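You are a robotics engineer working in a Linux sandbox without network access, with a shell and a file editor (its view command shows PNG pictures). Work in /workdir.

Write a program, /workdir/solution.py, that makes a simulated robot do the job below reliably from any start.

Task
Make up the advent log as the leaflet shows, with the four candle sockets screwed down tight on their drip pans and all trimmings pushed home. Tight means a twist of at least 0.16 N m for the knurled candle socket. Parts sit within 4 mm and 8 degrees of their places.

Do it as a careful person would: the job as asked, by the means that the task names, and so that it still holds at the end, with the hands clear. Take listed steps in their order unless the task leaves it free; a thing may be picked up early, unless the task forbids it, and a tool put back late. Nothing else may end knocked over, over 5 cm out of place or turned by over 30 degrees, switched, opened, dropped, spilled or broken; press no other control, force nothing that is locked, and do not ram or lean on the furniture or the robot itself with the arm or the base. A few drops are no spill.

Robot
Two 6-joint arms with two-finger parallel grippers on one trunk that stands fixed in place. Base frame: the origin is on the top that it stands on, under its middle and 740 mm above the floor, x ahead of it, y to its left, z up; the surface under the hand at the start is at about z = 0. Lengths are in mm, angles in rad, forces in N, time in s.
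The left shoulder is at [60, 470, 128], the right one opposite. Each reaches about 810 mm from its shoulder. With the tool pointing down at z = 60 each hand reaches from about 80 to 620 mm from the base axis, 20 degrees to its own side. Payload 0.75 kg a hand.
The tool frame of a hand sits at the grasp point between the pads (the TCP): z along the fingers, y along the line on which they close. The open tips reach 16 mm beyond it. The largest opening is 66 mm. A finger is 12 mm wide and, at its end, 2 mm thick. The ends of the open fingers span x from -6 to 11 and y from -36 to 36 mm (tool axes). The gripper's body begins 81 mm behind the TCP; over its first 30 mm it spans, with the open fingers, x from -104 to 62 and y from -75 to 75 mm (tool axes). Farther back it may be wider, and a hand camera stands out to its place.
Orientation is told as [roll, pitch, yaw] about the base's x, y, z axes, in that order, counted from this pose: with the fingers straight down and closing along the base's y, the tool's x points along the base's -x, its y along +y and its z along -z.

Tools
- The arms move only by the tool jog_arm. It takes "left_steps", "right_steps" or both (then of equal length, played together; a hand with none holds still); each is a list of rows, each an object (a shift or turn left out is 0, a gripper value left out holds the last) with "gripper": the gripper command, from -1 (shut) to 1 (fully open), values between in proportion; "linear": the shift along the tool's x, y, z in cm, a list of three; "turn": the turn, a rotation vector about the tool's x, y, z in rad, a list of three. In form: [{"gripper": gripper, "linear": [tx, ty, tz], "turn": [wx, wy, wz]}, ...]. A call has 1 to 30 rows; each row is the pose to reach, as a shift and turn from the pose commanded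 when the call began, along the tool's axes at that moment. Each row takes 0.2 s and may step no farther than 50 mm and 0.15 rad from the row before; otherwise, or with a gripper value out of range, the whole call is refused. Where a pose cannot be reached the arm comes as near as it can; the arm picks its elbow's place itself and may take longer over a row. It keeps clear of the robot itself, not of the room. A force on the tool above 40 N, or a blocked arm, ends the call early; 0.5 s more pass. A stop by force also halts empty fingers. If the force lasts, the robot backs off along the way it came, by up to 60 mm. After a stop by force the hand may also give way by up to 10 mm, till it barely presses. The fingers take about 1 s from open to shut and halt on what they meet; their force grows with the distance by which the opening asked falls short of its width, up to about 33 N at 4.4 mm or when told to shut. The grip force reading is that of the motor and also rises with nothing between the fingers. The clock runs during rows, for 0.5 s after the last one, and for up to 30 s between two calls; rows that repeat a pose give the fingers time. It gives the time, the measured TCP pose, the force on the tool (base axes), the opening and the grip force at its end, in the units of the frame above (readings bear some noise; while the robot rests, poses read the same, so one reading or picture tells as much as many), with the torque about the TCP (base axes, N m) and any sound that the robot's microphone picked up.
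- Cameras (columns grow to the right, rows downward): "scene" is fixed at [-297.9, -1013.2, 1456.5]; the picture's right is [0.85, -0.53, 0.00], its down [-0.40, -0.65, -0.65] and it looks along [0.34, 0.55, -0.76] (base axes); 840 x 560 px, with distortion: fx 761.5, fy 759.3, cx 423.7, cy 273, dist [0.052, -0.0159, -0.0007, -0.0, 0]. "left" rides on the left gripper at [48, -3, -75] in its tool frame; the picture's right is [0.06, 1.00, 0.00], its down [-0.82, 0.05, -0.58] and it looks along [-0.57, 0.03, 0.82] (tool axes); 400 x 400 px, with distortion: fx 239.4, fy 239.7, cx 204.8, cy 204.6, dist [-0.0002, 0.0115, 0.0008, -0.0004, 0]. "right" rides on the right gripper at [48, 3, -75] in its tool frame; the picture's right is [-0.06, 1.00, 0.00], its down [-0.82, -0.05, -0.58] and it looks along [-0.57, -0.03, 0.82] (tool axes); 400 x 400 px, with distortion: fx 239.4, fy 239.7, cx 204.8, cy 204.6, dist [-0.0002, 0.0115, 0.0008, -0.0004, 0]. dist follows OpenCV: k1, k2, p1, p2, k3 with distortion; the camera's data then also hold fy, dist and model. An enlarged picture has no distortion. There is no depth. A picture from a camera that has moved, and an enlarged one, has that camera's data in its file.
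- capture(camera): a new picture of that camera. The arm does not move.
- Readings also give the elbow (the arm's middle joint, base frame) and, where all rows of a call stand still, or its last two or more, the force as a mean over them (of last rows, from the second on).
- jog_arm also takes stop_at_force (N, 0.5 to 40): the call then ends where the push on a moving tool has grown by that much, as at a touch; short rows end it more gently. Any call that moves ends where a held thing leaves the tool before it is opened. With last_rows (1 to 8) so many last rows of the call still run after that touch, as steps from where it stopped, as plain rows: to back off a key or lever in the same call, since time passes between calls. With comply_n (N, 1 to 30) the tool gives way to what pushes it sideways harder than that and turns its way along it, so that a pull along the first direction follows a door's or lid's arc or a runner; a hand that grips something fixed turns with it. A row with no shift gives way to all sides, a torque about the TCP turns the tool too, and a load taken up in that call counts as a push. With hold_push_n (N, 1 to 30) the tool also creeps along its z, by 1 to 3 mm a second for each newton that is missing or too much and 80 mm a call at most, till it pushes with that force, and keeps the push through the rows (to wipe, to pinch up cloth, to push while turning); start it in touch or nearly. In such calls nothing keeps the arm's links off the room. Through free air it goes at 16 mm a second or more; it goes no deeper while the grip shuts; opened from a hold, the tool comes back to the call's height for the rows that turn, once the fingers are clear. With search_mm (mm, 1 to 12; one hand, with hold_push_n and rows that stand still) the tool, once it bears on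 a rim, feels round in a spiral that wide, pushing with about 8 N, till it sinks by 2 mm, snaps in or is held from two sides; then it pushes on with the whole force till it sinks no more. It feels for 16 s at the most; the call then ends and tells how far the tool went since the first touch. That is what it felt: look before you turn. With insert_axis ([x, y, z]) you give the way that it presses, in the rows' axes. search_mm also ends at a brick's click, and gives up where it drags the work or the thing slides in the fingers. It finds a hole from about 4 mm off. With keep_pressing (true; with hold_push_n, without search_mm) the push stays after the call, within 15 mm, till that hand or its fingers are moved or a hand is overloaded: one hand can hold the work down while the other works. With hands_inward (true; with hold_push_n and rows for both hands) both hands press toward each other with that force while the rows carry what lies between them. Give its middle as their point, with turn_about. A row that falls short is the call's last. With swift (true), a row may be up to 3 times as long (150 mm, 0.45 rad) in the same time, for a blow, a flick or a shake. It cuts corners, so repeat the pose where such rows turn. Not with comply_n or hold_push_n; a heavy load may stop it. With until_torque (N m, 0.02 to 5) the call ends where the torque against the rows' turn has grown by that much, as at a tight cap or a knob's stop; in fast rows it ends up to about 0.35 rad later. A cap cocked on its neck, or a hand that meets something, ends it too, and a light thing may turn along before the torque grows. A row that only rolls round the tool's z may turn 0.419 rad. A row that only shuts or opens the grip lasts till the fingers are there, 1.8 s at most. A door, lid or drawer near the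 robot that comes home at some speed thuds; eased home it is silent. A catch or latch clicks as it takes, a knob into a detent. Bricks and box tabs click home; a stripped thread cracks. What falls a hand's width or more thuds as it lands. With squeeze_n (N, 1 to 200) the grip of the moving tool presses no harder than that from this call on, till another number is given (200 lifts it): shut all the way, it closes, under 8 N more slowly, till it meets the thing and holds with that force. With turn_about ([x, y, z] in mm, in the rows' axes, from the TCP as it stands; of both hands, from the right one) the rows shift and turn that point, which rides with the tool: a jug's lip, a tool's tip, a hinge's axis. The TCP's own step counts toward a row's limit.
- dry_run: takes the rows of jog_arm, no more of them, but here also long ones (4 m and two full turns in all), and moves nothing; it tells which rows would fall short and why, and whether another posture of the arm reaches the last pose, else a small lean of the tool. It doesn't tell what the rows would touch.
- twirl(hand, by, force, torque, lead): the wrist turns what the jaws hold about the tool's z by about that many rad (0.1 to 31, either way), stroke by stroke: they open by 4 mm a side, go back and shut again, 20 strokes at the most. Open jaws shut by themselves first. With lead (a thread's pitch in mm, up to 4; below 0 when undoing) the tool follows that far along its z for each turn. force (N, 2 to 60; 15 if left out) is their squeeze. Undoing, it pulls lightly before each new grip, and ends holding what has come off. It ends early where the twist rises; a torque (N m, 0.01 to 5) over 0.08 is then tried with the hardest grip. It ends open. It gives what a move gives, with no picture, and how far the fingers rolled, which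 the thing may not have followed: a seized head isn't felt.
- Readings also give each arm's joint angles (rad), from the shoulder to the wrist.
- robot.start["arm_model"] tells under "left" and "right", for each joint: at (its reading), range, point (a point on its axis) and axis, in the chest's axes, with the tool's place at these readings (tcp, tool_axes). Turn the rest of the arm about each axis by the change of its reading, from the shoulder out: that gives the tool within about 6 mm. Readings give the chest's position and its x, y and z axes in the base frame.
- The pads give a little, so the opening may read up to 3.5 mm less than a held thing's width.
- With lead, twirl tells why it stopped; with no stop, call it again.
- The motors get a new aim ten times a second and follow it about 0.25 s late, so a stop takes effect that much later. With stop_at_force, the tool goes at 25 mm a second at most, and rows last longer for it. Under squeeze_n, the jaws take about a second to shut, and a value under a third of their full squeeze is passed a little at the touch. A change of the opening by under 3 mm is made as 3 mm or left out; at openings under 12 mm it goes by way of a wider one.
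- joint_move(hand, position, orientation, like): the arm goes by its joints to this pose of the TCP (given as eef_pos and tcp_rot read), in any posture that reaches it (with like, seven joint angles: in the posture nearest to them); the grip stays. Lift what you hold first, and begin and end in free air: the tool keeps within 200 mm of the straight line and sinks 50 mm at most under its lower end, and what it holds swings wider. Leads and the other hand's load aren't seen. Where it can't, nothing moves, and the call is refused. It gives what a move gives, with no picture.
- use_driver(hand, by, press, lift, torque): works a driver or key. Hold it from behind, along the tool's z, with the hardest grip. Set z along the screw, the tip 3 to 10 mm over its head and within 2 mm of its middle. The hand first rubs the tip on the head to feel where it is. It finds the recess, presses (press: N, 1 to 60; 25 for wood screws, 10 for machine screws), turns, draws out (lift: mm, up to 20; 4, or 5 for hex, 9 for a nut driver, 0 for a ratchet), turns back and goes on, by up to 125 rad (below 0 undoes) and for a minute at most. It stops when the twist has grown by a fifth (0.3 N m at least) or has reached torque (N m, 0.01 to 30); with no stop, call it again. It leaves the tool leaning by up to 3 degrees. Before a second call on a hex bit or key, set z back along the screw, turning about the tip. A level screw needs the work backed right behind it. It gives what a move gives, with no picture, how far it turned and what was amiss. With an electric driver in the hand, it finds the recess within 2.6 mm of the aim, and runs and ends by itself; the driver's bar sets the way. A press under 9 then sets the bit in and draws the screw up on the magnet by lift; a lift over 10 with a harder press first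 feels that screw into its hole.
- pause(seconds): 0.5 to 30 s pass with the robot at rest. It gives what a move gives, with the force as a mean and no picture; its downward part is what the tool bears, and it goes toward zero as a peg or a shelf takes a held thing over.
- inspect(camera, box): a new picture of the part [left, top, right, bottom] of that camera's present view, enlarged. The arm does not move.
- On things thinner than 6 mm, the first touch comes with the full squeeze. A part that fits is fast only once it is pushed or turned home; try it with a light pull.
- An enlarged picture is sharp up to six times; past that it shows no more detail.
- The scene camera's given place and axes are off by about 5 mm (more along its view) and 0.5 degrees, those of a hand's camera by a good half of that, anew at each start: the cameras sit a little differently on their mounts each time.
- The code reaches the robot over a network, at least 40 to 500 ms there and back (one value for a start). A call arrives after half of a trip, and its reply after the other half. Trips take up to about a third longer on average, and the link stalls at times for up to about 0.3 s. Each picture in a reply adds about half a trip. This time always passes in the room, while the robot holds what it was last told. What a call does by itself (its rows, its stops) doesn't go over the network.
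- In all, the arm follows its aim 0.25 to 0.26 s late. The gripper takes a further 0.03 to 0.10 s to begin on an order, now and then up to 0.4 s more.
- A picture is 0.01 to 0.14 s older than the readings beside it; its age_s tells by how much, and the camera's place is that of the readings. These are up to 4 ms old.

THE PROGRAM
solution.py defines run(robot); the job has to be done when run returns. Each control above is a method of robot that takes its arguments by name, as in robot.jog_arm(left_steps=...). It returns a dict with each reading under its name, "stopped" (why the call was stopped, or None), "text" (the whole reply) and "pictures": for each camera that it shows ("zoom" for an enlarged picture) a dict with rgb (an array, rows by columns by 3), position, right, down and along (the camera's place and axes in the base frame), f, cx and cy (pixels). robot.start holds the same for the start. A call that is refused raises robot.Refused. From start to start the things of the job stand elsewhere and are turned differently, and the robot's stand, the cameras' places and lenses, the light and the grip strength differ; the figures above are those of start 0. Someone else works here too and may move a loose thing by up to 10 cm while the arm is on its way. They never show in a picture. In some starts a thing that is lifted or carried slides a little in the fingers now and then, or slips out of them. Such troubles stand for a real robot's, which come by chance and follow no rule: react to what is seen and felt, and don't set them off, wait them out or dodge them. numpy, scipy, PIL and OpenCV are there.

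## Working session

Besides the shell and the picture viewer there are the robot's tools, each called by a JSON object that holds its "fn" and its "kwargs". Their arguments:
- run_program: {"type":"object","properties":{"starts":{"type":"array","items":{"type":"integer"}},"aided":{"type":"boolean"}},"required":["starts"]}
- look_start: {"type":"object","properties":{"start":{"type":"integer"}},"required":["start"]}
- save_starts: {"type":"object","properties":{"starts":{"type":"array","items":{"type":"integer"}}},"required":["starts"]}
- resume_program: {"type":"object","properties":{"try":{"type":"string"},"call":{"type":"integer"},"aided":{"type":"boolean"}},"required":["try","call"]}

Start 0 reads:
time_s: 0.0
left_eef_pos: [298.5, 191.3, 296.5]
left_tcp_rot: [0.009, 0.007, 0.0]
left_wrist_force: [0.4, -0.8, 0.9]
left_ft_torque: [-0.01, -0.03, 0.02]
left_finger_gap: 66.1
left_gripper_force: 0.1
left_joint angles: [0.862, 0.061, 0.0, 1.267, 0.0, 1.824, 0.862]
left_elbow: [110.1, 411.1, 423.9]
right_eef_pos: [351.9, -43.6, 223.4]
right_tcp_rot: [-0.012, 0.009, 0.001]
right_wrist_force: [-0.2, 1.5, 0.0]
right_ft_torque: [0.02, 0.05, -0.02]
right_finger_gap: 66.1
right_gripper_force: 0.0
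right_joint angles: [0.97, 0.696, 0.0, 0.524, 0.0, 1.937, 0.969]
right_elbow: [195.0, -274.1, 319.9]
chest position: [0.2, -0.0, 127.9]
chest axes: [[1.0, 0.0, 0.0], [0.0, 1.0, 0.0], [0.0, 0.0, 1.0]]
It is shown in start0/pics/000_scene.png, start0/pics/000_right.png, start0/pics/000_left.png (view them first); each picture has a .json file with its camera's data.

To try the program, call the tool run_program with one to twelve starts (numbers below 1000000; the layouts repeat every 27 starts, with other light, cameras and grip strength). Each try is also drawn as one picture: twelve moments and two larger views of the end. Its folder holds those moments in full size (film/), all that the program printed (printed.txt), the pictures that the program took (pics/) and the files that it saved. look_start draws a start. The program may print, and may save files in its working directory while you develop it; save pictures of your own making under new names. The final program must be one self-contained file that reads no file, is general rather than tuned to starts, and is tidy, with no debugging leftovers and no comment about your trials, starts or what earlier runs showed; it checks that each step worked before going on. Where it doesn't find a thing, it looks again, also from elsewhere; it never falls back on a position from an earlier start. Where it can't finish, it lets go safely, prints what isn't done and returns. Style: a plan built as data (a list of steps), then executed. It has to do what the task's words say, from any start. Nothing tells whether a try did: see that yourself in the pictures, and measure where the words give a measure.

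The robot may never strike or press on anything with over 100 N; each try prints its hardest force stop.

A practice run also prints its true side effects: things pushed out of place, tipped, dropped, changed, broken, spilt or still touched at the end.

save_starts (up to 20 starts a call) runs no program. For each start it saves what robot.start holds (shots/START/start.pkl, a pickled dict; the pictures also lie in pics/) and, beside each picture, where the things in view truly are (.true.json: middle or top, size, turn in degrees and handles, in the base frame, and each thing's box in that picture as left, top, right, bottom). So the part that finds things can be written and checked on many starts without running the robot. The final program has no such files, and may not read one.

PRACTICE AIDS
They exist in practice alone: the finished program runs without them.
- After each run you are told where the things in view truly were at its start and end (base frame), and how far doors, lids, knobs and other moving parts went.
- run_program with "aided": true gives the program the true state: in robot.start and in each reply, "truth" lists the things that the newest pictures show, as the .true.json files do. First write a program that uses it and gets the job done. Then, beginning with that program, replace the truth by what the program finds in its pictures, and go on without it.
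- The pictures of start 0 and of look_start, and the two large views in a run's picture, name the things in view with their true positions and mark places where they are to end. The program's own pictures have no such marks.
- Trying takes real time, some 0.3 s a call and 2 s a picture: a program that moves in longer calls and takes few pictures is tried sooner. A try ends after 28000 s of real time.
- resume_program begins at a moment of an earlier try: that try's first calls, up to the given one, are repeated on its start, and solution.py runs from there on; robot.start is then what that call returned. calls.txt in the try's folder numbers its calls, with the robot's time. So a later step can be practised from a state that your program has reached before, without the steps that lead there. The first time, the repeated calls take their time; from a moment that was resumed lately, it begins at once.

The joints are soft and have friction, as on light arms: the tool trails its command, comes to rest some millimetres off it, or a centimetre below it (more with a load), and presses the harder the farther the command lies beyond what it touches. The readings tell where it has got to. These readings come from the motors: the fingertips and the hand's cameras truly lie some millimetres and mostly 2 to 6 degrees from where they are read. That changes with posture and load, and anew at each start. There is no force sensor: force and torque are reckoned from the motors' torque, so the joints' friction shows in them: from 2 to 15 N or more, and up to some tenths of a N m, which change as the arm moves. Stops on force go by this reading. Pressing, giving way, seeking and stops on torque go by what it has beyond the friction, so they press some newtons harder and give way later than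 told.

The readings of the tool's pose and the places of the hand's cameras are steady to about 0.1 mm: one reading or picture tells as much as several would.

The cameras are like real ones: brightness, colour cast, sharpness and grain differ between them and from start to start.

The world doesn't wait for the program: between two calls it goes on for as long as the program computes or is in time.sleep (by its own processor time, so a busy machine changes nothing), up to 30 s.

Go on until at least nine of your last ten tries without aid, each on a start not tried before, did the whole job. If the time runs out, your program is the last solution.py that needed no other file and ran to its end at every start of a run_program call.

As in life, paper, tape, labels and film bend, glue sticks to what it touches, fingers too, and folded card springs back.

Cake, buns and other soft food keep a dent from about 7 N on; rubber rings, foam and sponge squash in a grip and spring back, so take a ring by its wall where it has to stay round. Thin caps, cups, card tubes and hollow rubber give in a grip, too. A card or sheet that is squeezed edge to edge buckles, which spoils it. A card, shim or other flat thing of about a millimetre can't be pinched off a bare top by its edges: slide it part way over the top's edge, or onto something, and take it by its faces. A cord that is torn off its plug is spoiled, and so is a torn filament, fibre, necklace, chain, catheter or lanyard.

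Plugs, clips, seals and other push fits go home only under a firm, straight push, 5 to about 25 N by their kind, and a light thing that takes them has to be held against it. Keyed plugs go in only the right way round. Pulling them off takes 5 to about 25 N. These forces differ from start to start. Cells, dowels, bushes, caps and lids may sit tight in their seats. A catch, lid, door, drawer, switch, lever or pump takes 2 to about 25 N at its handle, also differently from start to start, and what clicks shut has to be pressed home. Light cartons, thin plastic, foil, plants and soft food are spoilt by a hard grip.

```bash
cd /workdir; ls -laR . | head -50; cat start0/pics/*.json; nproc; free -g; python3 -V
```

```text
.:
total 16
drwxr-xr-x  4 agent agent 4096 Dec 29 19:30 .
drwxr-xr-x 22 root  root  4096 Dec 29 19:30 ..
drwxr-xr-x  2 agent agent 4096 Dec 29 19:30 pics
drwxr-xr-x  3 agent agent 4096 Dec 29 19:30 start0

./pics:
total 8
drwxr-xr-x 2 agent agent 4096 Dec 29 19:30 .
drwxr-xr-x 4 agent agent 4096 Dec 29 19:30 ..

./start0:
total 12
drwxr-xr-x 3 agent agent 4096 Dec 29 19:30 .
drwxr-xr-x 4 agent agent 4096 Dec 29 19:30 ..
drwxr-xr-x 2 agent agent 4096 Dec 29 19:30 pics

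./start0/pics:
total 1164
drwxr-xr-x 2 agent agent   4096 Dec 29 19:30 .
drwxr-xr-x 3 agent agent   4096 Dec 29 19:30 ..
-rw-r--r-- 1 agent agent    273 Jan  1  1970 000_left.json
-rw-r--r-- 1 agent agent 203423 Jan  1  1970 000_left.png
-rw-r--r-- 1 agent agent    275 Jan  1  1970 000_right.json
-rw-r--r-- 1 agent agent 235340 Jan  1  1970 000_right.png
-rw-r--r-- 1 agent agent    274 Jan  1  1970 000_scene.json
-rw-r--r-- 1 agent agent 725081 Jan  1  1970 000_scene.png
{"position": [251.8, 187.7, 371.4], "right": [-0.061, 0.9981, 0.0079], "down": [0.8203, 0.0457, 0.5701], "along": [0.5687, 0.0412, -0.8215], "f": 239.4, "cx": 204.8, "cy": 204.6, "fy": 239.7, "dist": [-0.0002, 0.0115, 0.0008, -0.0004, 0], "model": "radial", "age_s": 0.121}{"position": [305.2, -38.8, 299.0], "right": [0.0576, 0.9983, -0.0133], "down": [0.8217, -0.0398, 0.5685], "along": [0.567, -0.0436, -0.8225], "f": 239.4, "cx": 204.8, "cy": 204.6, "fy": 239.7, "dist": [-0.0002, 0.0115, 0.0008, -0.0004, 0], "model": "radial", "age_s": 0.114}{"position": [-297.9, -1013.2, 1456.5], "right": [0.8489, -0.5285, 0.0], "down": [-0.4039, -0.6488, -0.645], "along": [0.3409, 0.5476, -0.7642], "f": 761.5, "cx": 423.7, "cy": 273.0, "fy": 759.3, "dist": [0.052, -0.0159, -0.0007, -0.0, 0], "model": "radial", "age_s": 0.096}2
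               total        used        free      shared  buff/cache   available
Mem:               3           0           3           0           0           3
Swap:              0           0           0
Python 3.13.15
```

View /workdir/start0/pics/000_scene.png

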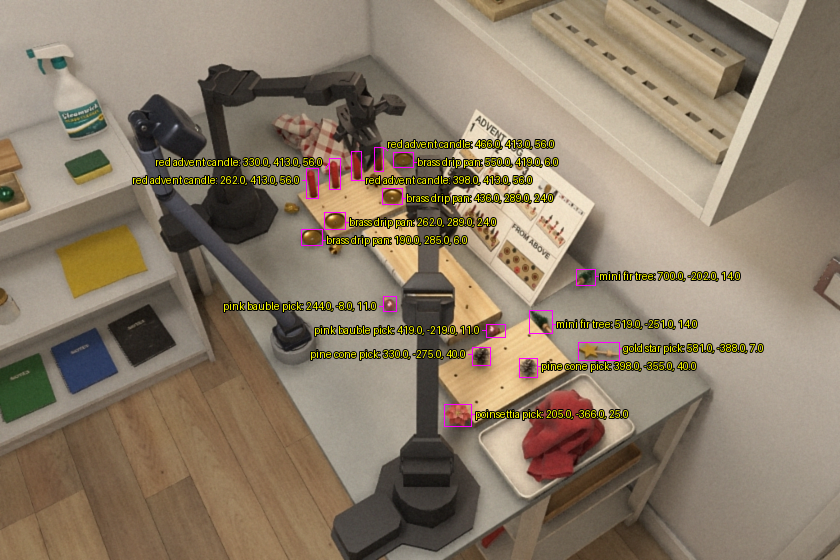

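View /workdir/start0/pics/000_right.png

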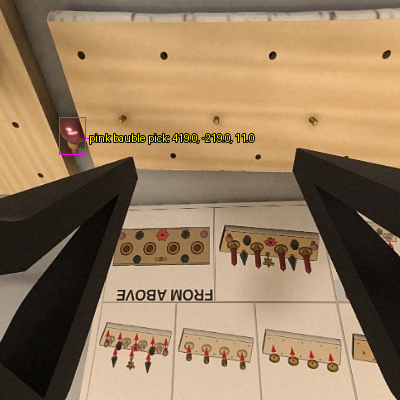

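View /workdir/start0/pics/000_left.png

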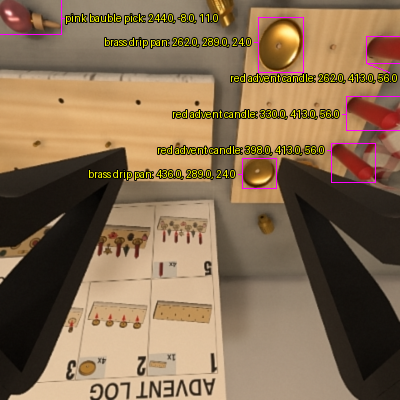

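{"fn": "save_starts", "kwargs": {"starts": [0,1,2,3,4,5,6,7,8,9,10,11,12,13]}}

```text
shots/0: start.pkl, pics/000_scene.true.json, pics/000_right.true.json, pics/000_left.true.json
shots/1: start.pkl, pics/000_scene.true.json, pics/000_right.true.json, pics/000_left.true.json
shots/2: start.pkl, pics/000_scene.true.json, pics/000_right.true.json, pics/000_left.true.json
shots/3: start.pkl, pics/000_scene.true.json, pics/000_right.true.json, pics/000_left.true.json
shots/4: start.pkl, pics/000_scene.true.json, pics/000_right.true.json, pics/000_left.true.json
shots/5: start.pkl, pics/000_scene.true.json, pics/000_right.true.json, pics/000_left.true.json
shots/6: start.pkl, pics/000_scene.true.json, pics/000_right.true.json, pics/000_left.true.json
shots/7: start.pkl, pics/000_scene.true.json, pics/000_right.true.json, pics/000_left.true.json
shots/8: start.pkl, pics/000_scene.true.json, pics/000_right.true.json, pics/000_left.true.json
shots/9: start.pkl, pics/000_scene.true.json, pics/000_right.true.json, pics/000_left.true.json
shots/10: start.pkl, pics/000_scene.true.json, pics/000_right.true.json, pics/000_left.true.json
shots/11: start.pkl, pics/000_scene.true.json, pics/000_right.true.json, pics/000_left.true.json
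shots/12: start.pkl, pics/000_scene.true.json, pics/000_right.true.json, pics/000_left.true.json
shots/13: start.pkl, pics/000_scene.true.json, pics/000_right.true.json, pics/000_left.true.json
```

{"fn": "look_start", "kwargs": {"start": 1}}

```text
time_s: 0.0
left_eef_pos: [295.0, 196.1, 293.9]
left_tcp_rot: [0.009, 0.007, -0.002]
left_wrist_force: [0.2, -0.1, 0.3]
left_ft_torque: [-0.03, 0.0, 0.01]
left_finger_gap: 66.0
left_gripper_force: 0.0
left_joint angles: [0.86, 0.038, 0.0, 1.304, 0.002, 1.812, 0.859]
left_elbow: [106.0, 415.8, 425.9]
right_eef_pos: [284.7, -55.3, 258.1]
right_tcp_rot: [-0.012, 0.004, 0.0]
right_wrist_force: [0.2, -0.4, -0.1]
right_ft_torque: [0.0, 0.0, 0.03]
right_finger_gap: 66.0
right_gripper_force: 0.0
right_joint angles: [1.075, 0.463, 0.0, 0.812, -0.002, 1.88, 1.073]
right_elbow: [149.0, -305.1, 370.0]
chest position: [0.1, 0.1, 128.1]
chest axes: [[1.0, 0.0, 0.0], [0.0, 1.0, 0.0], [0.0, 0.0, 1.0]]
pictures: runs/002_start1/pics/000_scene.png, runs/002_start1/pics/000_right.png, runs/002_start1/pics/000_left.png
```

```bash
cd /workdir; ls -R shots/0 runs; python3 -c "
import json
for c in ['scene','left','right']:
    d=json.load(open(f'shots/0/pics/000_{c}.true.json'))
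    print(c, type(d))
    if isinstance(d,dict):
        for k,v in d.items():
            if isinstance(v,list):
                print(k)
                for x in v: print('  ',x)
            else: print(k,v)
    else:
        for x in d: print(x)
"
python3 -c "
import pickle
d=pickle.load(open('shots/0/start.pkl','rb'))
for k,v in d.items():
    if k=='pictures':
        for c,p in v.items(): print(c,{a:(b if a!='rgb' else b.shape) for a,b in p.items()})
    else: print(k,repr(v))
"; pip list 2>/dev/null
```

```text
runs:
002_start1

runs/002_start1:
pics

runs/002_start1/pics:
000_left.json
000_left.png
000_right.json
000_right.png
000_scene.json
000_scene.png

shots/0:
pics
start.pkl

shots/0/pics:
000_left.json
000_left.png
000_left.true.json
000_right.json
000_right.png
000_right.true.json
000_scene.json
000_scene.png
000_scene.true.json
scene <class 'dict'>
time_s 0.0
things
   {'name': 'brass drip pan', 'centre': [262.0, 289.0, 24.0], 'size': [54.0, 54.0, 11.0], 'yaw': -90.0, 'tilt': 0, 'foot_top_z': [18.0, 29.0], 'box': [324, 212, 345, 229]}
   {'name': 'red advent candle', 'centre': [262.0, 413.0, 56.0], 'size': [21.0, 21.0, 102.0], 'yaw': -90.0, 'tilt': 0, 'foot_top_z': [5.0, 107.0], 'box': [306, 168, 318, 198]}
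   {'name': 'brass drip pan', 'centre': [436.0, 289.0, 24.0], 'size': [54.0, 54.0, 11.0], 'yaw': 145.0, 'tilt': 0, 'foot_top_z': [18.0, 29.0], 'box': [382, 188, 402, 204]}
   {'name': 'red advent candle', 'centre': [330.0, 413.0, 56.0], 'size': [21.0, 21.0, 102.0], 'yaw': -90.0, 'tilt': 0, 'foot_top_z': [5.0, 107.0], 'box': [329, 158, 340, 189]}
   {'name': 'brass drip pan', 'centre': [190.0, 285.0, 6.0], 'size': [54.0, 54.0, 11.0], 'yaw': 167.0, 'tilt': 0, 'foot_top_z': [0.0, 11.0], 'box': [301, 229, 322, 245]}
   {'name': 'red advent candle', 'centre': [398.0, 413.0, 56.0], 'size': [21.0, 21.0, 102.0], 'yaw': -90.0, 'tilt': 0, 'foot_top_z': [5.0, 107.0], 'box': [351, 151, 361, 180]}
   {'name': 'brass drip pan', 'centre': [550.0, 419.0, 6.0], 'size': [54.0, 54.0, 11.0], 'yaw': 27.0, 'tilt': 0, 'foot_top_z': [0.0, 11.0], 'box': [393, 152, 413, 167]}
   {'name': 'red advent candle', 'centre': [466.0, 413.0, 56.0], 'size': [21.0, 21.0, 102.0], 'yaw': -90.0, 'tilt': 0, 'foot_top_z': [5.0, 107.0], 'box': [374, 147, 383, 171]}
   {'name': 'mini fir tree', 'centre': [519.0, -251.0, 14.0], 'size': [33.0, 33.0, 96.0], 'yaw': -26.0, 'tilt': 105, 'foot_top_z': [-20.0, 49.0], 'box': [529, 310, 552, 333]}
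   {'name': 'mini fir tree', 'centre': [700.0, -202.0, 14.0], 'size': [33.0, 33.0, 96.0], 'yaw': 65.0, 'tilt': 104, 'foot_top_z': [-18.0, 45.0], 'box': [576, 269, 595, 285]}
   {'name': 'gold star pick', 'centre': [581.0, -388.0, 7.0], 'size': [46.0, 15.0, 92.0], 'yaw': -132.0, 'tilt': 92, 'foot_top_z': [-2.0, 16.0], 'box': [578, 342, 619, 360]}
   {'name': 'pine cone pick', 'centre': [330.0, -275.0, 40.0], 'size': [37.0, 37.0, 68.0], 'yaw': -90.0, 'tilt': 0, 'foot_top_z': [6.0, 74.0], 'box': [472, 347, 490, 365]}
   {'name': 'pine cone pick', 'centre': [398.0, -355.0, 40.0], 'size': [37.0, 37.0, 68.0], 'yaw': -90.0, 'tilt': 0, 'foot_top_z': [6.0, 74.0], 'box': [519, 358, 537, 377]}
   {'name': 'pink bauble pick', 'centre': [244.0, -8.0, 11.0], 'size': [30.0, 30.0, 58.0], 'yaw': -9.0, 'tilt': 73, 'foot_top_z': [-12.0, 34.0], 'box': [383, 296, 396, 311]}
   {'name': 'pink bauble pick', 'centre': [419.0, -219.0, 11.0], 'size': [30.0, 30.0, 58.0], 'yaw': -104.0, 'tilt': 73, 'foot_top_z': [-18.0, 40.0], 'box': [486, 324, 505, 337]}
   {'name': 'poinsettia pick', 'centre': [205.0, -366.0, 25.0], 'size': [52.0, 52.0, 49.0], 'yaw': -99.0, 'tilt': 0, 'foot_top_z': [0.0, 49.0], 'box': [444, 404, 471, 426]}
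left <class 'dict'>
time_s 0.0
things
   {'name': 'brass drip pan', 'centre': [262.0, 289.0, 24.0], 'size': [54.0, 54.0, 11.0], 'yaw': -90.0, 'tilt': 0, 'foot_top_z': [18.0, 29.0], 'box': [258, 17, 303, 72]}
   {'name': 'red advent candle', 'centre': [262.0, 413.0, 56.0], 'size': [21.0, 21.0, 102.0], 'yaw': -90.0, 'tilt': 0, 'foot_top_z': [5.0, 107.0], 'box': [366, 36, 412, 63]}
   {'name': 'brass drip pan', 'centre': [436.0, 289.0, 24.0], 'size': [54.0, 54.0, 11.0], 'yaw': 145.0, 'tilt': 0, 'foot_top_z': [18.0, 29.0], 'box': [242, 158, 276, 188]}
   {'name': 'red advent candle', 'centre': [330.0, 413.0, 56.0], 'size': [21.0, 21.0, 102.0], 'yaw': -90.0, 'tilt': 0, 'foot_top_z': [5.0, 107.0], 'box': [346, 96, 402, 130]}
   {'name': 'brass drip pan', 'centre': [190.0, 285.0, 6.0], 'size': [54.0, 54.0, 11.0], 'yaw': 167.0, 'tilt': 0, 'foot_top_z': [0.0, 11.0]}
   {'name': 'red advent candle', 'centre': [398.0, 413.0, 56.0], 'size': [21.0, 21.0, 102.0], 'yaw': -90.0, 'tilt': 0, 'foot_top_z': [5.0, 107.0], 'box': [331, 143, 375, 182]}
   {'name': 'brass drip pan', 'centre': [550.0, 419.0, 6.0], 'size': [54.0, 54.0, 11.0], 'yaw': 27.0, 'tilt': 0, 'foot_top_z': [0.0, 11.0]}
   {'name': 'red advent candle', 'centre': [466.0, 413.0, 56.0], 'size': [21.0, 21.0, 102.0], 'yaw': -90.0, 'tilt': 0, 'foot_top_z': [5.0, 107.0]}
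   {'name': 'mini fir tree', 'centre': [519.0, -251.0, 14.0], 'size': [33.0, 33.0, 96.0], 'yaw': -26.0, 'tilt': 105, 'foot_top_z': [-20.0, 49.0]}
   {'name': 'mini fir tree', 'centre': [700.0, -202.0, 14.0], 'size': [33.0, 33.0, 96.0], 'yaw': 65.0, 'tilt': 104, 'foot_top_z': [-18.0, 45.0]}
   {'name': 'gold star pick', 'centre': [581.0, -388.0, 7.0], 'size': [46.0, 15.0, 92.0], 'yaw': -132.0, 'tilt': 92, 'foot_top_z': [-2.0, 16.0]}
   {'name': 'pine cone pick', 'centre': [330.0, -275.0, 40.0], 'size': [37.0, 37.0, 68.0], 'yaw': -90.0, 'tilt': 0, 'foot_top_z': [6.0, 74.0]}
   {'name': 'pine cone pick', 'centre': [398.0, -355.0, 40.0], 'size': [37.0, 37.0, 68.0], 'yaw': -90.0, 'tilt': 0, 'foot_top_z': [6.0, 74.0]}
   {'name': 'pink bauble pick', 'centre': [244.0, -8.0, 11.0], 'size': [30.0, 30.0, 58.0], 'yaw': -9.0, 'tilt': 73, 'foot_top_z': [-12.0, 34.0], 'box': [-2, -1, 61, 34]}
   {'name': 'pink bauble pick', 'centre': [419.0, -219.0, 11.0], 'size': [30.0, 30.0, 58.0], 'yaw': -104.0, 'tilt': 73, 'foot_top_z': [-18.0, 40.0]}
   {'name': 'poinsettia pick', 'centre': [205.0, -366.0, 25.0], 'size': [52.0, 52.0, 49.0], 'yaw': -99.0, 'tilt': 0, 'foot_top_z': [0.0, 49.0]}
right <class 'dict'>
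time_s 0.0
things
   {'name': 'brass drip pan', 'centre': [262.0, 289.0, 24.0], 'size': [54.0, 54.0, 11.0], 'yaw': -90.0, 'tilt': 0, 'foot_top_z': [18.0, 29.0]}
   {'name': 'red advent candle', 'centre': [262.0, 413.0, 56.0], 'size': [21.0, 21.0, 102.0], 'yaw': -90.0, 'tilt': 0, 'foot_top_z': [5.0, 107.0]}
   {'name': 'brass drip pan', 'centre': [436.0, 289.0, 24.0], 'size': [54.0, 54.0, 11.0], 'yaw': 145.0, 'tilt': 0, 'foot_top_z': [18.0, 29.0]}
   {'name': 'red advent candle', 'centre': [330.0, 413.0, 56.0], 'size': [21.0, 21.0, 102.0], 'yaw': -90.0, 'tilt': 0, 'foot_top_z': [5.0, 107.0]}
   {'name': 'brass drip pan', 'centre': [190.0, 285.0, 6.0], 'size': [54.0, 54.0, 11.0], 'yaw': 167.0, 'tilt': 0, 'foot_top_z': [0.0, 11.0]}
   {'name': 'red advent candle', 'centre': [398.0, 413.0, 56.0], 'size': [21.0, 21.0, 102.0], 'yaw': -90.0, 'tilt': 0, 'foot_top_z': [5.0, 107.0]}
   {'name': 'brass drip pan', 'centre': [550.0, 419.0, 6.0], 'size': [54.0, 54.0, 11.0], 'yaw': 27.0, 'tilt': 0, 'foot_top_z': [0.0, 11.0]}
   {'name': 'red advent candle', 'centre': [466.0, 413.0, 56.0], 'size': [21.0, 21.0, 102.0], 'yaw': -90.0, 'tilt': 0, 'foot_top_z': [5.0, 107.0]}
   {'name': 'mini fir tree', 'centre': [519.0, -251.0, 14.0], 'size': [33.0, 33.0, 96.0], 'yaw': -26.0, 'tilt': 105, 'foot_top_z': [-20.0, 49.0]}
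   {'name': 'mini fir tree', 'centre': [700.0, -202.0, 14.0], 'size': [33.0, 33.0, 96.0], 'yaw': 65.0, 'tilt': 104, 'foot_top_z': [-18.0, 45.0]}
   {'name': 'gold star pick', 'centre': [581.0, -388.0, 7.0], 'size': [46.0, 15.0, 92.0], 'yaw': -132.0, 'tilt': 92, 'foot_top_z': [-2.0, 16.0]}
   {'name': 'pine cone pick', 'centre': [330.0, -275.0, 40.0], 'size': [37.0, 37.0, 68.0], 'yaw': -90.0, 'tilt': 0, 'foot_top_z': [6.0, 74.0]}
   {'name': 'pine cone pick', 'centre': [398.0, -355.0, 40.0], 'size': [37.0, 37.0, 68.0], 'yaw': -90.0, 'tilt': 0, 'foot_top_z': [6.0, 74.0]}
   {'name': 'pink bauble pick', 'centre': [244.0, -8.0, 11.0], 'size': [30.0, 30.0, 58.0], 'yaw': -9.0, 'tilt': 73, 'foot_top_z': [-12.0, 34.0]}
   {'name': 'pink bauble pick', 'centre': [419.0, -219.0, 11.0], 'size': [30.0, 30.0, 58.0], 'yaw': -104.0, 'tilt': 73, 'foot_top_z': [-18.0, 40.0], 'box': [59, 117, 85, 154]}
   {'name': 'poinsettia pick', 'centre': [205.0, -366.0, 25.0], 'size': [52.0, 52.0, 49.0], 'yaw': -99.0, 'tilt': 0, 'foot_top_z': [0.0, 49.0]}
stopped None
text 'time_s: 0.0\nleft_eef_pos: [298.5, 191.3, 296.5]\nleft_tcp_rot: [0.009, 0.007, 0.0]\nleft_wrist_force: [0.4, -0.8, 0.9]\nleft_ft_torque: [-0.01, -0.03, 0.02]\nleft_finger_gap: 66.1\nleft_gripper_force: 0.1\nleft_joint angles: [0.862, 0.061, 0.0, 1.267, 0.0, 1.824, 0.862]\nleft_elbow: [110.1, 411.1, 423.9]\nright_eef_pos: [351.9, -43.6, 223.4]\nright_tcp_rot: [-0.012, 0.009, 0.001]\nright_wrist_force: [-0.2, 1.5, 0.0]\nright_ft_torque: [0.02, 0.05, -0.02]\nright_finger_gap: 66.1\nright_gripper_force: 0.0\nright_joint angles: [0.97, 0.696, 0.0, 0.524, 0.0, 1.937, 0.969]\nright_elbow: [195.0, -274.1, 319.9]\nchest position: [0.2, -0.0, 127.9]\nchest axes: [[1.0, 0.0, 0.0], [0.0, 1.0, 0.0], [0.0, 0.0, 1.0]]'
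time_s 0.0
left_eef_pos [298.5, 191.3, 296.5]
left_tcp_rot [0.009, 0.007, 0.0]
left_wrist_force [0.4, -0.8, 0.9]
left_ft_torque [-0.01, -0.03, 0.02]
left_finger_gap 66.1
left_gripper_force 0.1
left_joint angles [0.862, 0.061, 0.0, 1.267, 0.0, 1.824, 0.862]
left_elbow [110.1, 411.1, 423.9]
right_eef_pos [351.9, -43.6, 223.4]
right_tcp_rot [-0.012, 0.009, 0.001]
right_wrist_force [-0.2, 1.5, 0.0]
right_ft_torque [0.02, 0.05, -0.02]
right_finger_gap 66.1
right_gripper_force 0.0
right_joint angles [0.97, 0.696, 0.0, 0.524, 0.0, 1.937, 0.969]
right_elbow [195.0, -274.1, 319.9]
chest position [0.2, -0.0, 127.9]
chest axes [[1.0, 0.0, 0.0], [0.0, 1.0, 0.0], [0.0, 0.0, 1.0]]
scene {'position': array([ -297.9, -1013.2,  1456.5]), 'right': array([ 0.8489, -0.5285,  0.    ]), 'down': array([-0.4039, -0.6488, -0.645 ]), 'along': array([ 0.3409,  0.5476, -0.7642]), 'f': 761.5, 'cx': 423.7, 'cy': 273.0, 'fy': 759.3, 'dist': array([ 0.052 , -0.0159, -0.0007, -0.    ,  0.    ]), 'model': 'radial', 'age_s': 0.096, 'rgb': (560, 840, 3)}
right {'position': array([305.2, -38.8, 299. ]), 'right': array([ 0.0576,  0.9983, -0.0133]), 'down': array([ 0.8217, -0.0398,  0.5685]), 'along': array([ 0.567 , -0.0436, -0.8225]), 'f': 239.4, 'cx': 204.8, 'cy': 204.6, 'fy': 239.7, 'dist': array([-0.0002,  0.0115,  0.0008, -0.0004,  0.    ]), 'model': 'radial', 'age_s': 0.114, 'rgb': (400, 400, 3)}
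left {'position': array([251.8, 187.7, 371.4]), 'right': array([-0.061 ,  0.9981,  0.0079]), 'down': array([0.8203, 0.0457, 0.5701]), 'along': array([ 0.5687,  0.0412, -0.8215]), 'f': 239.4, 'cx': 204.8, 'cy': 204.6, 'fy': 239.7, 'dist': array([-0.0002,  0.0115,  0.0008, -0.0004,  0.    ]), 'model': 'radial', 'age_s': 0.121, 'rgb': (400, 400, 3)}
arm_model {'left': {'at': [0.86237, 0.06056, 0.0, 1.26711, 0.00035, 1.82457, 0.86202], 'range': [[-3.05433, 3.05433], [-1.81514, 1.22173], [0.0, 0.0], [0.03491, 3.10669], [-3.05433, 3.05433], [-1.8326, 2.19911], [-3.05433, 3.05433]], 'point': [[60.0, 470.0, -48.0], [60.0, 470.0, 0.0], [60.0, 470.0, 0.0], [110.5, 411.1, 295.9], [236.8, 263.6, 344.0], [299.9, 189.9, 368.1], [299.2, 190.8, 263.3]], 'axis': [[0.0, 0.0, -1.0], [0.7594, 0.6506, 0.0], [0.0, 0.0, 0.0], [0.7594, 0.6506, 0.0], [-0.6315, 0.7371, -0.2407], [0.7595, 0.6505, -0.0003], [0.0072, -0.008, 0.9999]], 'slides': [False, False, False, False, False, False, False], 'tcp': [298.6, 191.5, 168.3], 'tool_axes': [[-1.0, -0.0003, 0.0064], [-0.0002, 1.0, 0.008], [-0.0064, 0.008, -0.9999]]}, 'right': {'at': [0.9704, 0.69639, 0.0, 0.5236, 0.00035, 1.93697, 0.96883], 'range': [[-3.05433, 3.05433], [-1.81514, 1.22173], [0.0, 0.0], [0.03491, 3.10669], [-3.05433, 3.05433], [-1.8326, 2.19911], [-3.05433, 3.05433]], 'point': [[60.0, -470.0, -48.0], [60.0, -470.0, 0.0], [60.0, -470.0, 0.0], [194.5, -273.5, 192.0], [300.6, -118.5, 260.7], [353.7, -41.0, 295.1], [352.7, -42.3, 190.3]], 'axis': [[0.0, 0.0, 1.0], [-0.8252, 0.5649, 0.0], [0.0, 0.0, 0.0], [-0.8252, 0.5649, 0.0], [0.5305, 0.7749, 0.3437], [-0.8252, 0.5648, 0.0004], [-0.009, -0.0124, -0.9999]], 'slides': [False, False, False, False, False, False, False], 'tcp': [351.9, -43.5, 95.4], 'tool_axes': [[-1.0, -0.001, 0.0082], [-0.0011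, 0.9999, -0.0124], [-0.0082, -0.0124, -0.9999]]}}
```

View /workdir/runs/002_start1/pics/000_scene.png

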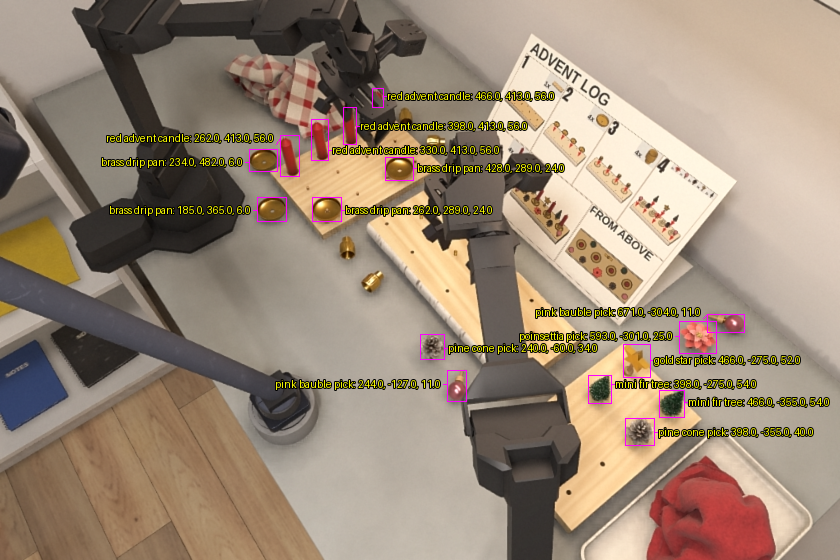

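{"fn": "save_starts", "kwargs": {"starts": [14,15,16,17,18,19,20,21,22,23,24,25,26]}}

```text
shots/14: start.pkl, pics/000_scene.true.json, pics/000_right.true.json, pics/000_left.true.json
shots/15: start.pkl, pics/000_scene.true.json, pics/000_right.true.json, pics/000_left.true.json
shots/16: start.pkl, pics/000_scene.true.json, pics/000_right.true.json, pics/000_left.true.json
shots/17: start.pkl, pics/000_scene.true.json, pics/000_right.true.json, pics/000_left.true.json
shots/18: start.pkl, pics/000_scene.true.json, pics/000_right.true.json, pics/000_left.true.json
shots/19: start.pkl, pics/000_scene.true.json, pics/000_right.true.json, pics/000_left.true.json
shots/20: start.pkl, pics/000_scene.true.json, pics/000_right.true.json, pics/000_left.true.json
shots/21: start.pkl, pics/000_scene.true.json, pics/000_right.true.json, pics/000_left.true.json
shots/22: start.pkl, pics/000_scene.true.json, pics/000_right.true.json, pics/000_left.true.json
shots/23: start.pkl, pics/000_scene.true.json, pics/000_right.true.json, pics/000_left.true.json
shots/24: start.pkl, pics/000_scene.true.json, pics/000_right.true.json, pics/000_left.true.json
shots/25: start.pkl, pics/000_scene.true.json, pics/000_right.true.json, pics/000_left.true.json
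shots/26: start.pkl, pics/000_scene.true.json, pics/000_right.true.json, pics/000_left.true.json
```

```bash
cd /workdir; python3 -c "
import cv2, numpy as np, scipy, PIL
print(cv2.__version__, np.__version__, scipy.__version__, PIL.__version__)
import importlib
for m in ['torch','sklearn','matplotlib','numba','skimage','mujoco','jax','tensorflow']:
    try:
        importlib.import_module(m); print(m,'yes')
    except Exception as e: print(m,'no')
"; which gcc g++ cc clang
python3 -c "
import json
for s in range(14):
    d=json.load(open(f'shots/{s}/pics/000_scene.true.json'))
    c=json.load(open(f'shots/{s}/pics/000_scene.json'))
    print('---',s,c['position'],c['f'],len(d['things']))
    for x in d['things']: print('  ',x['name'],x['centre'],x['size'],x['yaw'],x['tilt'], {k:v for k,v in x.items() if k not in ('name','centre','size','yaw','tilt','foot_top_z','box')})
" | head -150
```

```text
4.12.0 2.3.5 1.16.1 12.3.0
torch no
sklearn no
matplotlib no
numba no
skimage no
mujoco yes
jax no
tensorflow no
--- 0 [-297.9, -1013.2, 1456.5] 761.5 16
   brass drip pan [262.0, 289.0, 24.0] [54.0, 54.0, 11.0] -90.0 0 {}
   red advent candle [262.0, 413.0, 56.0] [21.0, 21.0, 102.0] -90.0 0 {}
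   brass drip pan [436.0, 289.0, 24.0] [54.0, 54.0, 11.0] 145.0 0 {}
   red advent candle [330.0, 413.0, 56.0] [21.0, 21.0, 102.0] -90.0 0 {}
   brass drip pan [190.0, 285.0, 6.0] [54.0, 54.0, 11.0] 167.0 0 {}
   red advent candle [398.0, 413.0, 56.0] [21.0, 21.0, 102.0] -90.0 0 {}
   brass drip pan [550.0, 419.0, 6.0] [54.0, 54.0, 11.0] 27.0 0 {}
   red advent candle [466.0, 413.0, 56.0] [21.0, 21.0, 102.0] -90.0 0 {}
   mini fir tree [519.0, -251.0, 14.0] [33.0, 33.0, 96.0] -26.0 105 {}
   mini fir tree [700.0, -202.0, 14.0] [33.0, 33.0, 96.0] 65.0 104 {}
   gold star pick [581.0, -388.0, 7.0] [46.0, 15.0, 92.0] -132.0 92 {}
   pine cone pick [330.0, -275.0, 40.0] [37.0, 37.0, 68.0] -90.0 0 {}
   pine cone pick [398.0, -355.0, 40.0] [37.0, 37.0, 68.0] -90.0 0 {}
   pink bauble pick [244.0, -8.0, 11.0] [30.0, 30.0, 58.0] -9.0 73 {}
   pink bauble pick [419.0, -219.0, 11.0] [30.0, 30.0, 58.0] -104.0 73 {}
   poinsettia pick [205.0, -366.0, 25.0] [52.0, 52.0, 49.0] -99.0 0 {}
--- 1 [-52.6, -435.7, 1002.2] 666.3 16
   brass drip pan [262.0, 289.0, 24.0] [54.0, 54.0, 11.0] -90.0 0 {}
   red advent candle [262.0, 413.0, 56.0] [21.0, 21.0, 102.0] -90.0 0 {}
   brass drip pan [234.0, 482.0, 6.0] [54.0, 54.0, 11.0] -118.0 0 {}
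   red advent candle [330.0, 413.0, 56.0] [21.0, 21.0, 102.0] -90.0 0 {}
   brass drip pan [185.0, 365.0, 6.0] [54.0, 54.0, 11.0] 176.0 0 {}
   red advent candle [398.0, 413.0, 56.0] [21.0, 21.0, 102.0] -90.0 0 {}
   brass drip pan [428.0, 289.0, 24.0] [54.0, 54.0, 11.0] 18.0 0 {}
   red advent candle [466.0, 413.0, 56.0] [21.0, 21.0, 102.0] -90.0 0 {}
   mini fir tree [466.0, -355.0, 54.0] [33.0, 33.0, 96.0] -90.0 0 {}
   mini fir tree [398.0, -275.0, 54.0] [33.0, 33.0, 96.0] -90.0 0 {}
   gold star pick [466.0, -275.0, 52.0] [46.0, 15.0, 92.0] -90.0 0 {}
   pine cone pick [240.0, -60.0, 34.0] [37.0, 37.0, 68.0] 88.0 0 {}
   pine cone pick [398.0, -355.0, 40.0] [37.0, 37.0, 68.0] -90.0 0 {}
   pink bauble pick [244.0, -127.0, 11.0] [30.0, 30.0, 58.0] -51.0 73 {}
   pink bauble pick [671.0, -304.0, 11.0] [30.0, 30.0, 58.0] 19.0 73 {}
   poinsettia pick [593.0, -301.0, 25.0] [52.0, 52.0, 49.0] -179.0 0 {}
--- 2 [43.0, -610.3, 867.9] 609.6 16
   brass drip pan [262.0, 289.0, 24.0] [54.0, 54.0, 11.0] -90.0 0 {}
   red advent candle [262.0, 413.0, 56.0] [21.0, 21.0, 102.0] -90.0 0 {}
   brass drip pan [240.0, 98.0, 6.0] [54.0, 54.0, 11.0] 128.0 0 {}
   red advent candle [330.0, 413.0, 56.0] [21.0, 21.0, 102.0] -90.0 0 {}
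   brass drip pan [552.0, 298.0, 6.0] [54.0, 54.0, 11.0] 148.0 0 {}
   red advent candle [398.0, 413.0, 56.0] [21.0, 21.0, 102.0] -90.0 0 {}
   brass drip pan [227.0, 199.0, 6.0] [54.0, 54.0, 11.0] 65.0 0 {}
   red advent candle [466.0, 413.0, 56.0] [21.0, 21.0, 102.0] -90.0 0 {}
   mini fir tree [456.0, -354.0, 54.0] [33.0, 33.0, 96.0] -89.0 0 {}
   mini fir tree [387.0, -274.0, 54.0] [33.0, 33.0, 96.0] -89.0 0 {}
   gold star pick [486.0, -192.0, 7.0] [46.0, 15.0, 92.0] -29.0 92 {}
   pine cone pick [319.0, -275.0, 40.0] [37.0, 37.0, 68.0] -89.0 0 {}
   pine cone pick [388.0, -354.0, 40.0] [37.0, 37.0, 68.0] -89.0 0 {}
   pink bauble pick [202.0, -303.0, 11.0] [30.0, 30.0, 58.0] -160.0 73 {}
   pink bauble pick [320.0, -355.0, 35.0] [30.0, 30.0, 58.0] -89.0 0 {}
   poinsettia pick [591.0, -335.0, 25.0] [52.0, 52.0, 49.0] 48.0 0 {}
--- 3 [-293.4, -1186.6, 1255.6] 761.5 16
   brass drip pan [257.0, 285.0, 24.0] [54.0, 54.0, 11.0] -92.0 0 {}
   red advent candle [261.0, 409.0, 56.0] [21.0, 21.0, 102.0] -92.0 0 {}
   brass drip pan [555.0, 311.0, 6.0] [54.0, 54.0, 11.0] -116.0 0 {}
   red advent candle [329.0, 407.0, 56.0] [21.0, 21.0, 102.0] -92.0 0 {}
   brass drip pan [393.0, 281.0, 24.0] [54.0, 54.0, 11.0] -92.0 0 {}
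   red advent candle [397.0, 405.0, 56.0] [21.0, 21.0, 102.0] -92.0 0 {}
   brass drip pan [461.0, 278.0, 24.0] [54.0, 54.0, 11.0] -92.0 0 {}
   red advent candle [465.0, 402.0, 56.0] [21.0, 21.0, 102.0] -92.0 0 {}
   mini fir tree [564.0, -261.0, 14.0] [33.0, 33.0, 96.0] 9.0 104 {}
   mini fir tree [181.0, -337.0, 14.0] [33.0, 33.0, 96.0] -42.0 104 {}
   gold star pick [652.0, -306.0, 7.0] [46.0, 15.0, 92.0] 153.0 92 {}
   pine cone pick [395.0, -226.0, 34.0] [37.0, 37.0, 68.0] 168.0 0 {}
   pine cone pick [398.0, -355.0, 40.0] [37.0, 37.0, 68.0] -90.0 0 {}
   pink bauble pick [238.0, -48.0, 11.0] [30.0, 30.0, 58.0] 112.0 73 {}
   pink bauble pick [330.0, -355.0, 35.0] [30.0, 30.0, 58.0] -90.0 0 {}
   poinsettia pick [262.0, -355.0, 31.0] [52.0, 52.0, 49.0] -90.0 0 {}
--- 4 [-96.0, -421.9, 969.6] 637.0 16
   brass drip pan [253.0, 336.0, 24.0] [54.0, 54.0, 11.0] -84.0 0 {}
   red advent candle [241.0, 459.0, 56.0] [21.0, 21.0, 102.0] -84.0 0 {}
   brass drip pan [227.0, 141.0, 6.0] [54.0, 54.0, 11.0] -180.0 0 {}
   red advent candle [309.0, 466.0, 56.0] [21.0, 21.0, 102.0] -84.0 0 {}
   brass drip pan [388.0, 349.0, 24.0] [54.0, 54.0, 11.0] -84.0 0 {}
   red advent candle [376.0, 472.0, 56.0] [21.0, 21.0, 102.0] -84.0 0 {}
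   brass drip pan [456.0, 356.0, 24.0] [54.0, 54.0, 11.0] -84.0 0 {}
   red advent candle [444.0, 479.0, 56.0] [21.0, 21.0, 102.0] -84.0 0 {}
   mini fir tree [466.0, -305.0, 54.0] [33.0, 33.0, 96.0] -90.0 0 {}
   mini fir tree [441.0, -158.0, 14.0] [33.0, 33.0, 96.0] 97.0 104 {}
   gold star pick [466.0, -225.0, 52.0] [46.0, 15.0, 92.0] -90.0 0 {}
   pine cone pick [631.0, -264.0, 34.0] [37.0, 37.0, 68.0] -6.0 0 {}
   pine cone pick [540.0, -240.0, 34.0] [37.0, 37.0, 68.0] 88.0 0 {}
   pink bauble pick [198.0, -25.0, 11.0] [30.0, 30.0, 58.0] -51.0 73 {}
   pink bauble pick [90.0, -297.0, 11.0] [30.0, 30.0, 58.0] -177.0 73 {}
   poinsettia pick [262.0, -305.0, 31.0] [52.0, 52.0, 49.0] -90.0 0 {}
--- 5 [-636.3, -1096.4, 1052.1] 761.5 16
   brass drip pan [262.0, 289.0, 24.0] [54.0, 54.0, 11.0] -90.0 0 {}
   red advent candle [262.0, 413.0, 56.0] [21.0, 21.0, 102.0] -90.0 0 {}
   brass drip pan [253.0, 43.0, 6.0] [54.0, 54.0, 11.0] 180.0 0 {}
   red advent candle [330.0, 413.0, 56.0] [21.0, 21.0, 102.0] -90.0 0 {}
   brass drip pan [212.0, 209.0, 6.0] [54.0, 54.0, 11.0] 64.0 0 {}
   red advent candle [398.0, 413.0, 56.0] [21.0, 21.0, 102.0] -90.0 0 {}
   brass drip pan [374.0, 272.0, 24.0] [54.0, 54.0, 11.0] 79.0 0 {}
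   red advent candle [466.0, 413.0, 56.0] [21.0, 21.0, 102.0] -90.0 0 {}
   mini fir tree [490.0, -126.0, 14.0] [33.0, 33.0, 96.0] -168.0 105 {}
   mini fir tree [385.0, -211.0, 14.0] [33.0, 33.0, 96.0] 65.0 104 {}
   gold star pick [521.0, -241.0, 7.0] [46.0, 15.0, 92.0] -158.0 92 {}
   pine cone pick [636.0, -296.0, 34.0] [37.0, 37.0, 68.0] -24.0 0 {}
   pine cone pick [398.0, -355.0, 40.0] [37.0, 37.0, 68.0] -90.0 0 {}
   pink bauble pick [195.0, -101.0, 11.0] [30.0, 30.0, 58.0] 150.0 73 {}
   pink bauble pick [330.0, -355.0, 35.0] [30.0, 30.0, 58.0] -90.0 0 {}
   poinsettia pick [197.0, -322.0, 25.0] [52.0, 52.0, 49.0] 77.0 0 {}
--- 6 [-386.0, 780.6, 1586.4] 761.5 16
   brass drip pan [262.0, 289.0, 24.0] [54.0, 54.0, 11.0] -90.0 0 {}
   red advent candle [262.0, 413.0, 56.0] [21.0, 21.0, 102.0] -90.0 0 {}
   brass drip pan [555.0, 275.0, 6.0] [54.0, 54.0, 11.0] 117.0 0 {}
   red advent candle [330.0, 413.0, 56.0] [21.0, 21.0, 102.0] -90.0 0 {}
   brass drip pan [420.0, 319.0, 24.0] [54.0, 54.0, 11.0] 178.0 0 {}
   red advent candle [398.0, 413.0, 56.0] [21.0, 21.0, 102.0] -90.0 0 {}
   brass drip pan [218.0, 147.0, 6.0] [54.0, 54.0, 11.0] -157.0 0 {}
   red advent candle [466.0, 413.0, 56.0] [21.0, 21.0, 102.0] -90.0 0 {}
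   mini fir tree [552.0, -350.0, 14.0] [33.0, 33.0, 96.0] -118.0 105 {}
   mini fir tree [495.0, -150.0, 14.0] [33.0, 33.0, 96.0] 21.0 104 {}
   gold star pick [609.0, -263.0, 7.0] [46.0, 15.0, 92.0] -79.0 92 {}
   pine cone pick [88.0, -323.0, 34.0] [37.0, 37.0, 68.0] 29.0 0 {}
   pine cone pick [398.0, -355.0, 40.0] [37.0, 37.0, 68.0] -90.0 0 {}
   pink bauble pick [226.0, -112.0, 11.0] [30.0, 30.0, 58.0] 170.0 73 {}
   pink bauble pick [330.0, -355.0, 35.0] [30.0, 30.0, 58.0] -90.0 0 {}
   poinsettia pick [262.0, -355.0, 31.0] [52.0, 52.0, 49.0] -90.0 0 {}
--- 7 [-53.9, -749.6, 1248.7] 761.5 16
   brass drip pan [262.0, 289.0, 24.0] [54.0, 54.0, 11.0] -90.0 0 {}
   red advent candle [262.0, 413.0, 56.0] [21.0, 21.0, 102.0] -90.0 0 {}
   brass drip pan [187.0, 368.0, 6.0] [54.0, 54.0, 11.0] -150.0 0 {}
   red advent candle [330.0, 413.0, 56.0] [21.0, 21.0, 102.0] -90.0 0 {}
   brass drip pan [551.0, 398.0, 6.0] [54.0, 54.0, 11.0] 57.0 0 {}
   red advent candle [398.0, 413.0, 56.0] [21.0, 21.0, 102.0] -90.0 0 {}
   brass drip pan [242.0, 195.0, 6.0] [54.0, 54.0, 11.0] 179.0 0 {}
   mini fir tree [590.0, -397.0, 14.0] [33.0, 33.0, 96.0] -132.0 104 {}
   mini fir tree [528.0, -169.0, 14.0] [33.0, 33.0, 96.0] -162.0 104 {}
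   gold star pick [563.0, -292.0, 7.0] [46.0, 15.0, 92.0] -18.0 92 {}
   pine cone pick [222.0, 4.0, 34.0] [37.0, 37.0, 68.0] -101.0 0 {}
   pine cone pick [398.0, -355.0, 40.0] [37.0, 37.0, 68.0] -90.0 0 {}
   pink bauble pick [250.0, -98.0, 11.0] [30.0, 30.0, 58.0] 129.0 73 {}
   pink bauble pick [640.0, -259.0, 11.0] [30.0, 30.0, 58.0] 96.0 73 {}
   poinsettia pick [207.0, -321.0, 25.0] [52.0, 52.0, 49.0] -67.0 0 {}
   knurled candle socket [180.0, 298.0, 14.0] [28.0, 28.0, 35.0] -7.0 90 {}
--- 8 [-122.9, -929.7, 958.5] 761.5 16
   brass drip pan [262.0, 289.0, 24.0] [54.0, 54.0, 11.0] -90.0 0 {}
   red advent candle [262.0, 413.0, 56.0] [21.0, 21.0, 102.0] -90.0 0 {}
   brass drip pan [330.0, 289.0, 24.0] [54.0, 54.0, 11.0] -90.0 0 {}
   red advent candle [330.0, 413.0, 56.0] [21.0, 21.0, 102.0] -90.0 0 {}
   brass drip pan [241.0, 478.0, 6.0] [54.0, 54.0, 11.0] 179.0 0 {}
   red advent candle [398.0, 413.0, 56.0] [21.0, 21.0, 102.0] -90.0 0 {}
   red advent candle [466.0, 413.0, 56.0] [21.0, 21.0, 102.0] -90.0 0 {}
   mini fir tree [595.0, -250.0, 14.0] [33.0, 33.0, 96.0] -48.0 104 {}
   mini fir tree [491.0, -164.0, 14.0] [33.0, 33.0, 96.0] -143.0 105 {}
   gold star pick [607.0, -280.0, 7.0] [46.0, 15.0, 92.0] 118.0 92 {}
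   pine cone pick [330.0, -275.0, 40.0] [37.0, 37.0, 68.0] -90.0 0 {}
   pine cone pick [398.0, -355.0, 40.0] [37.0, 37.0, 68.0] -90.0 0 {}
   pink bauble pick [222.0, -221.0, 11.0] [30.0, 30.0, 58.0] -95.0 73 {}which: no gcc in (/usr/local/sbin:/usr/local/bin:/usr/sbin:/usr/bin:/sbin:/bin)
which: no g++ in (/usr/local/sbin:/usr/local/bin:/usr/sbin:/usr/bin:/sbin:/bin)
which: no cc in (/usr/local/sbin:/usr/local/bin:/usr/sbin:/usr/bin:/sbin:/bin)
which: no clang in (/usr/local/sbin:/usr/local/bin:/usr/sbin:/usr/bin:/sbin:/bin)
```

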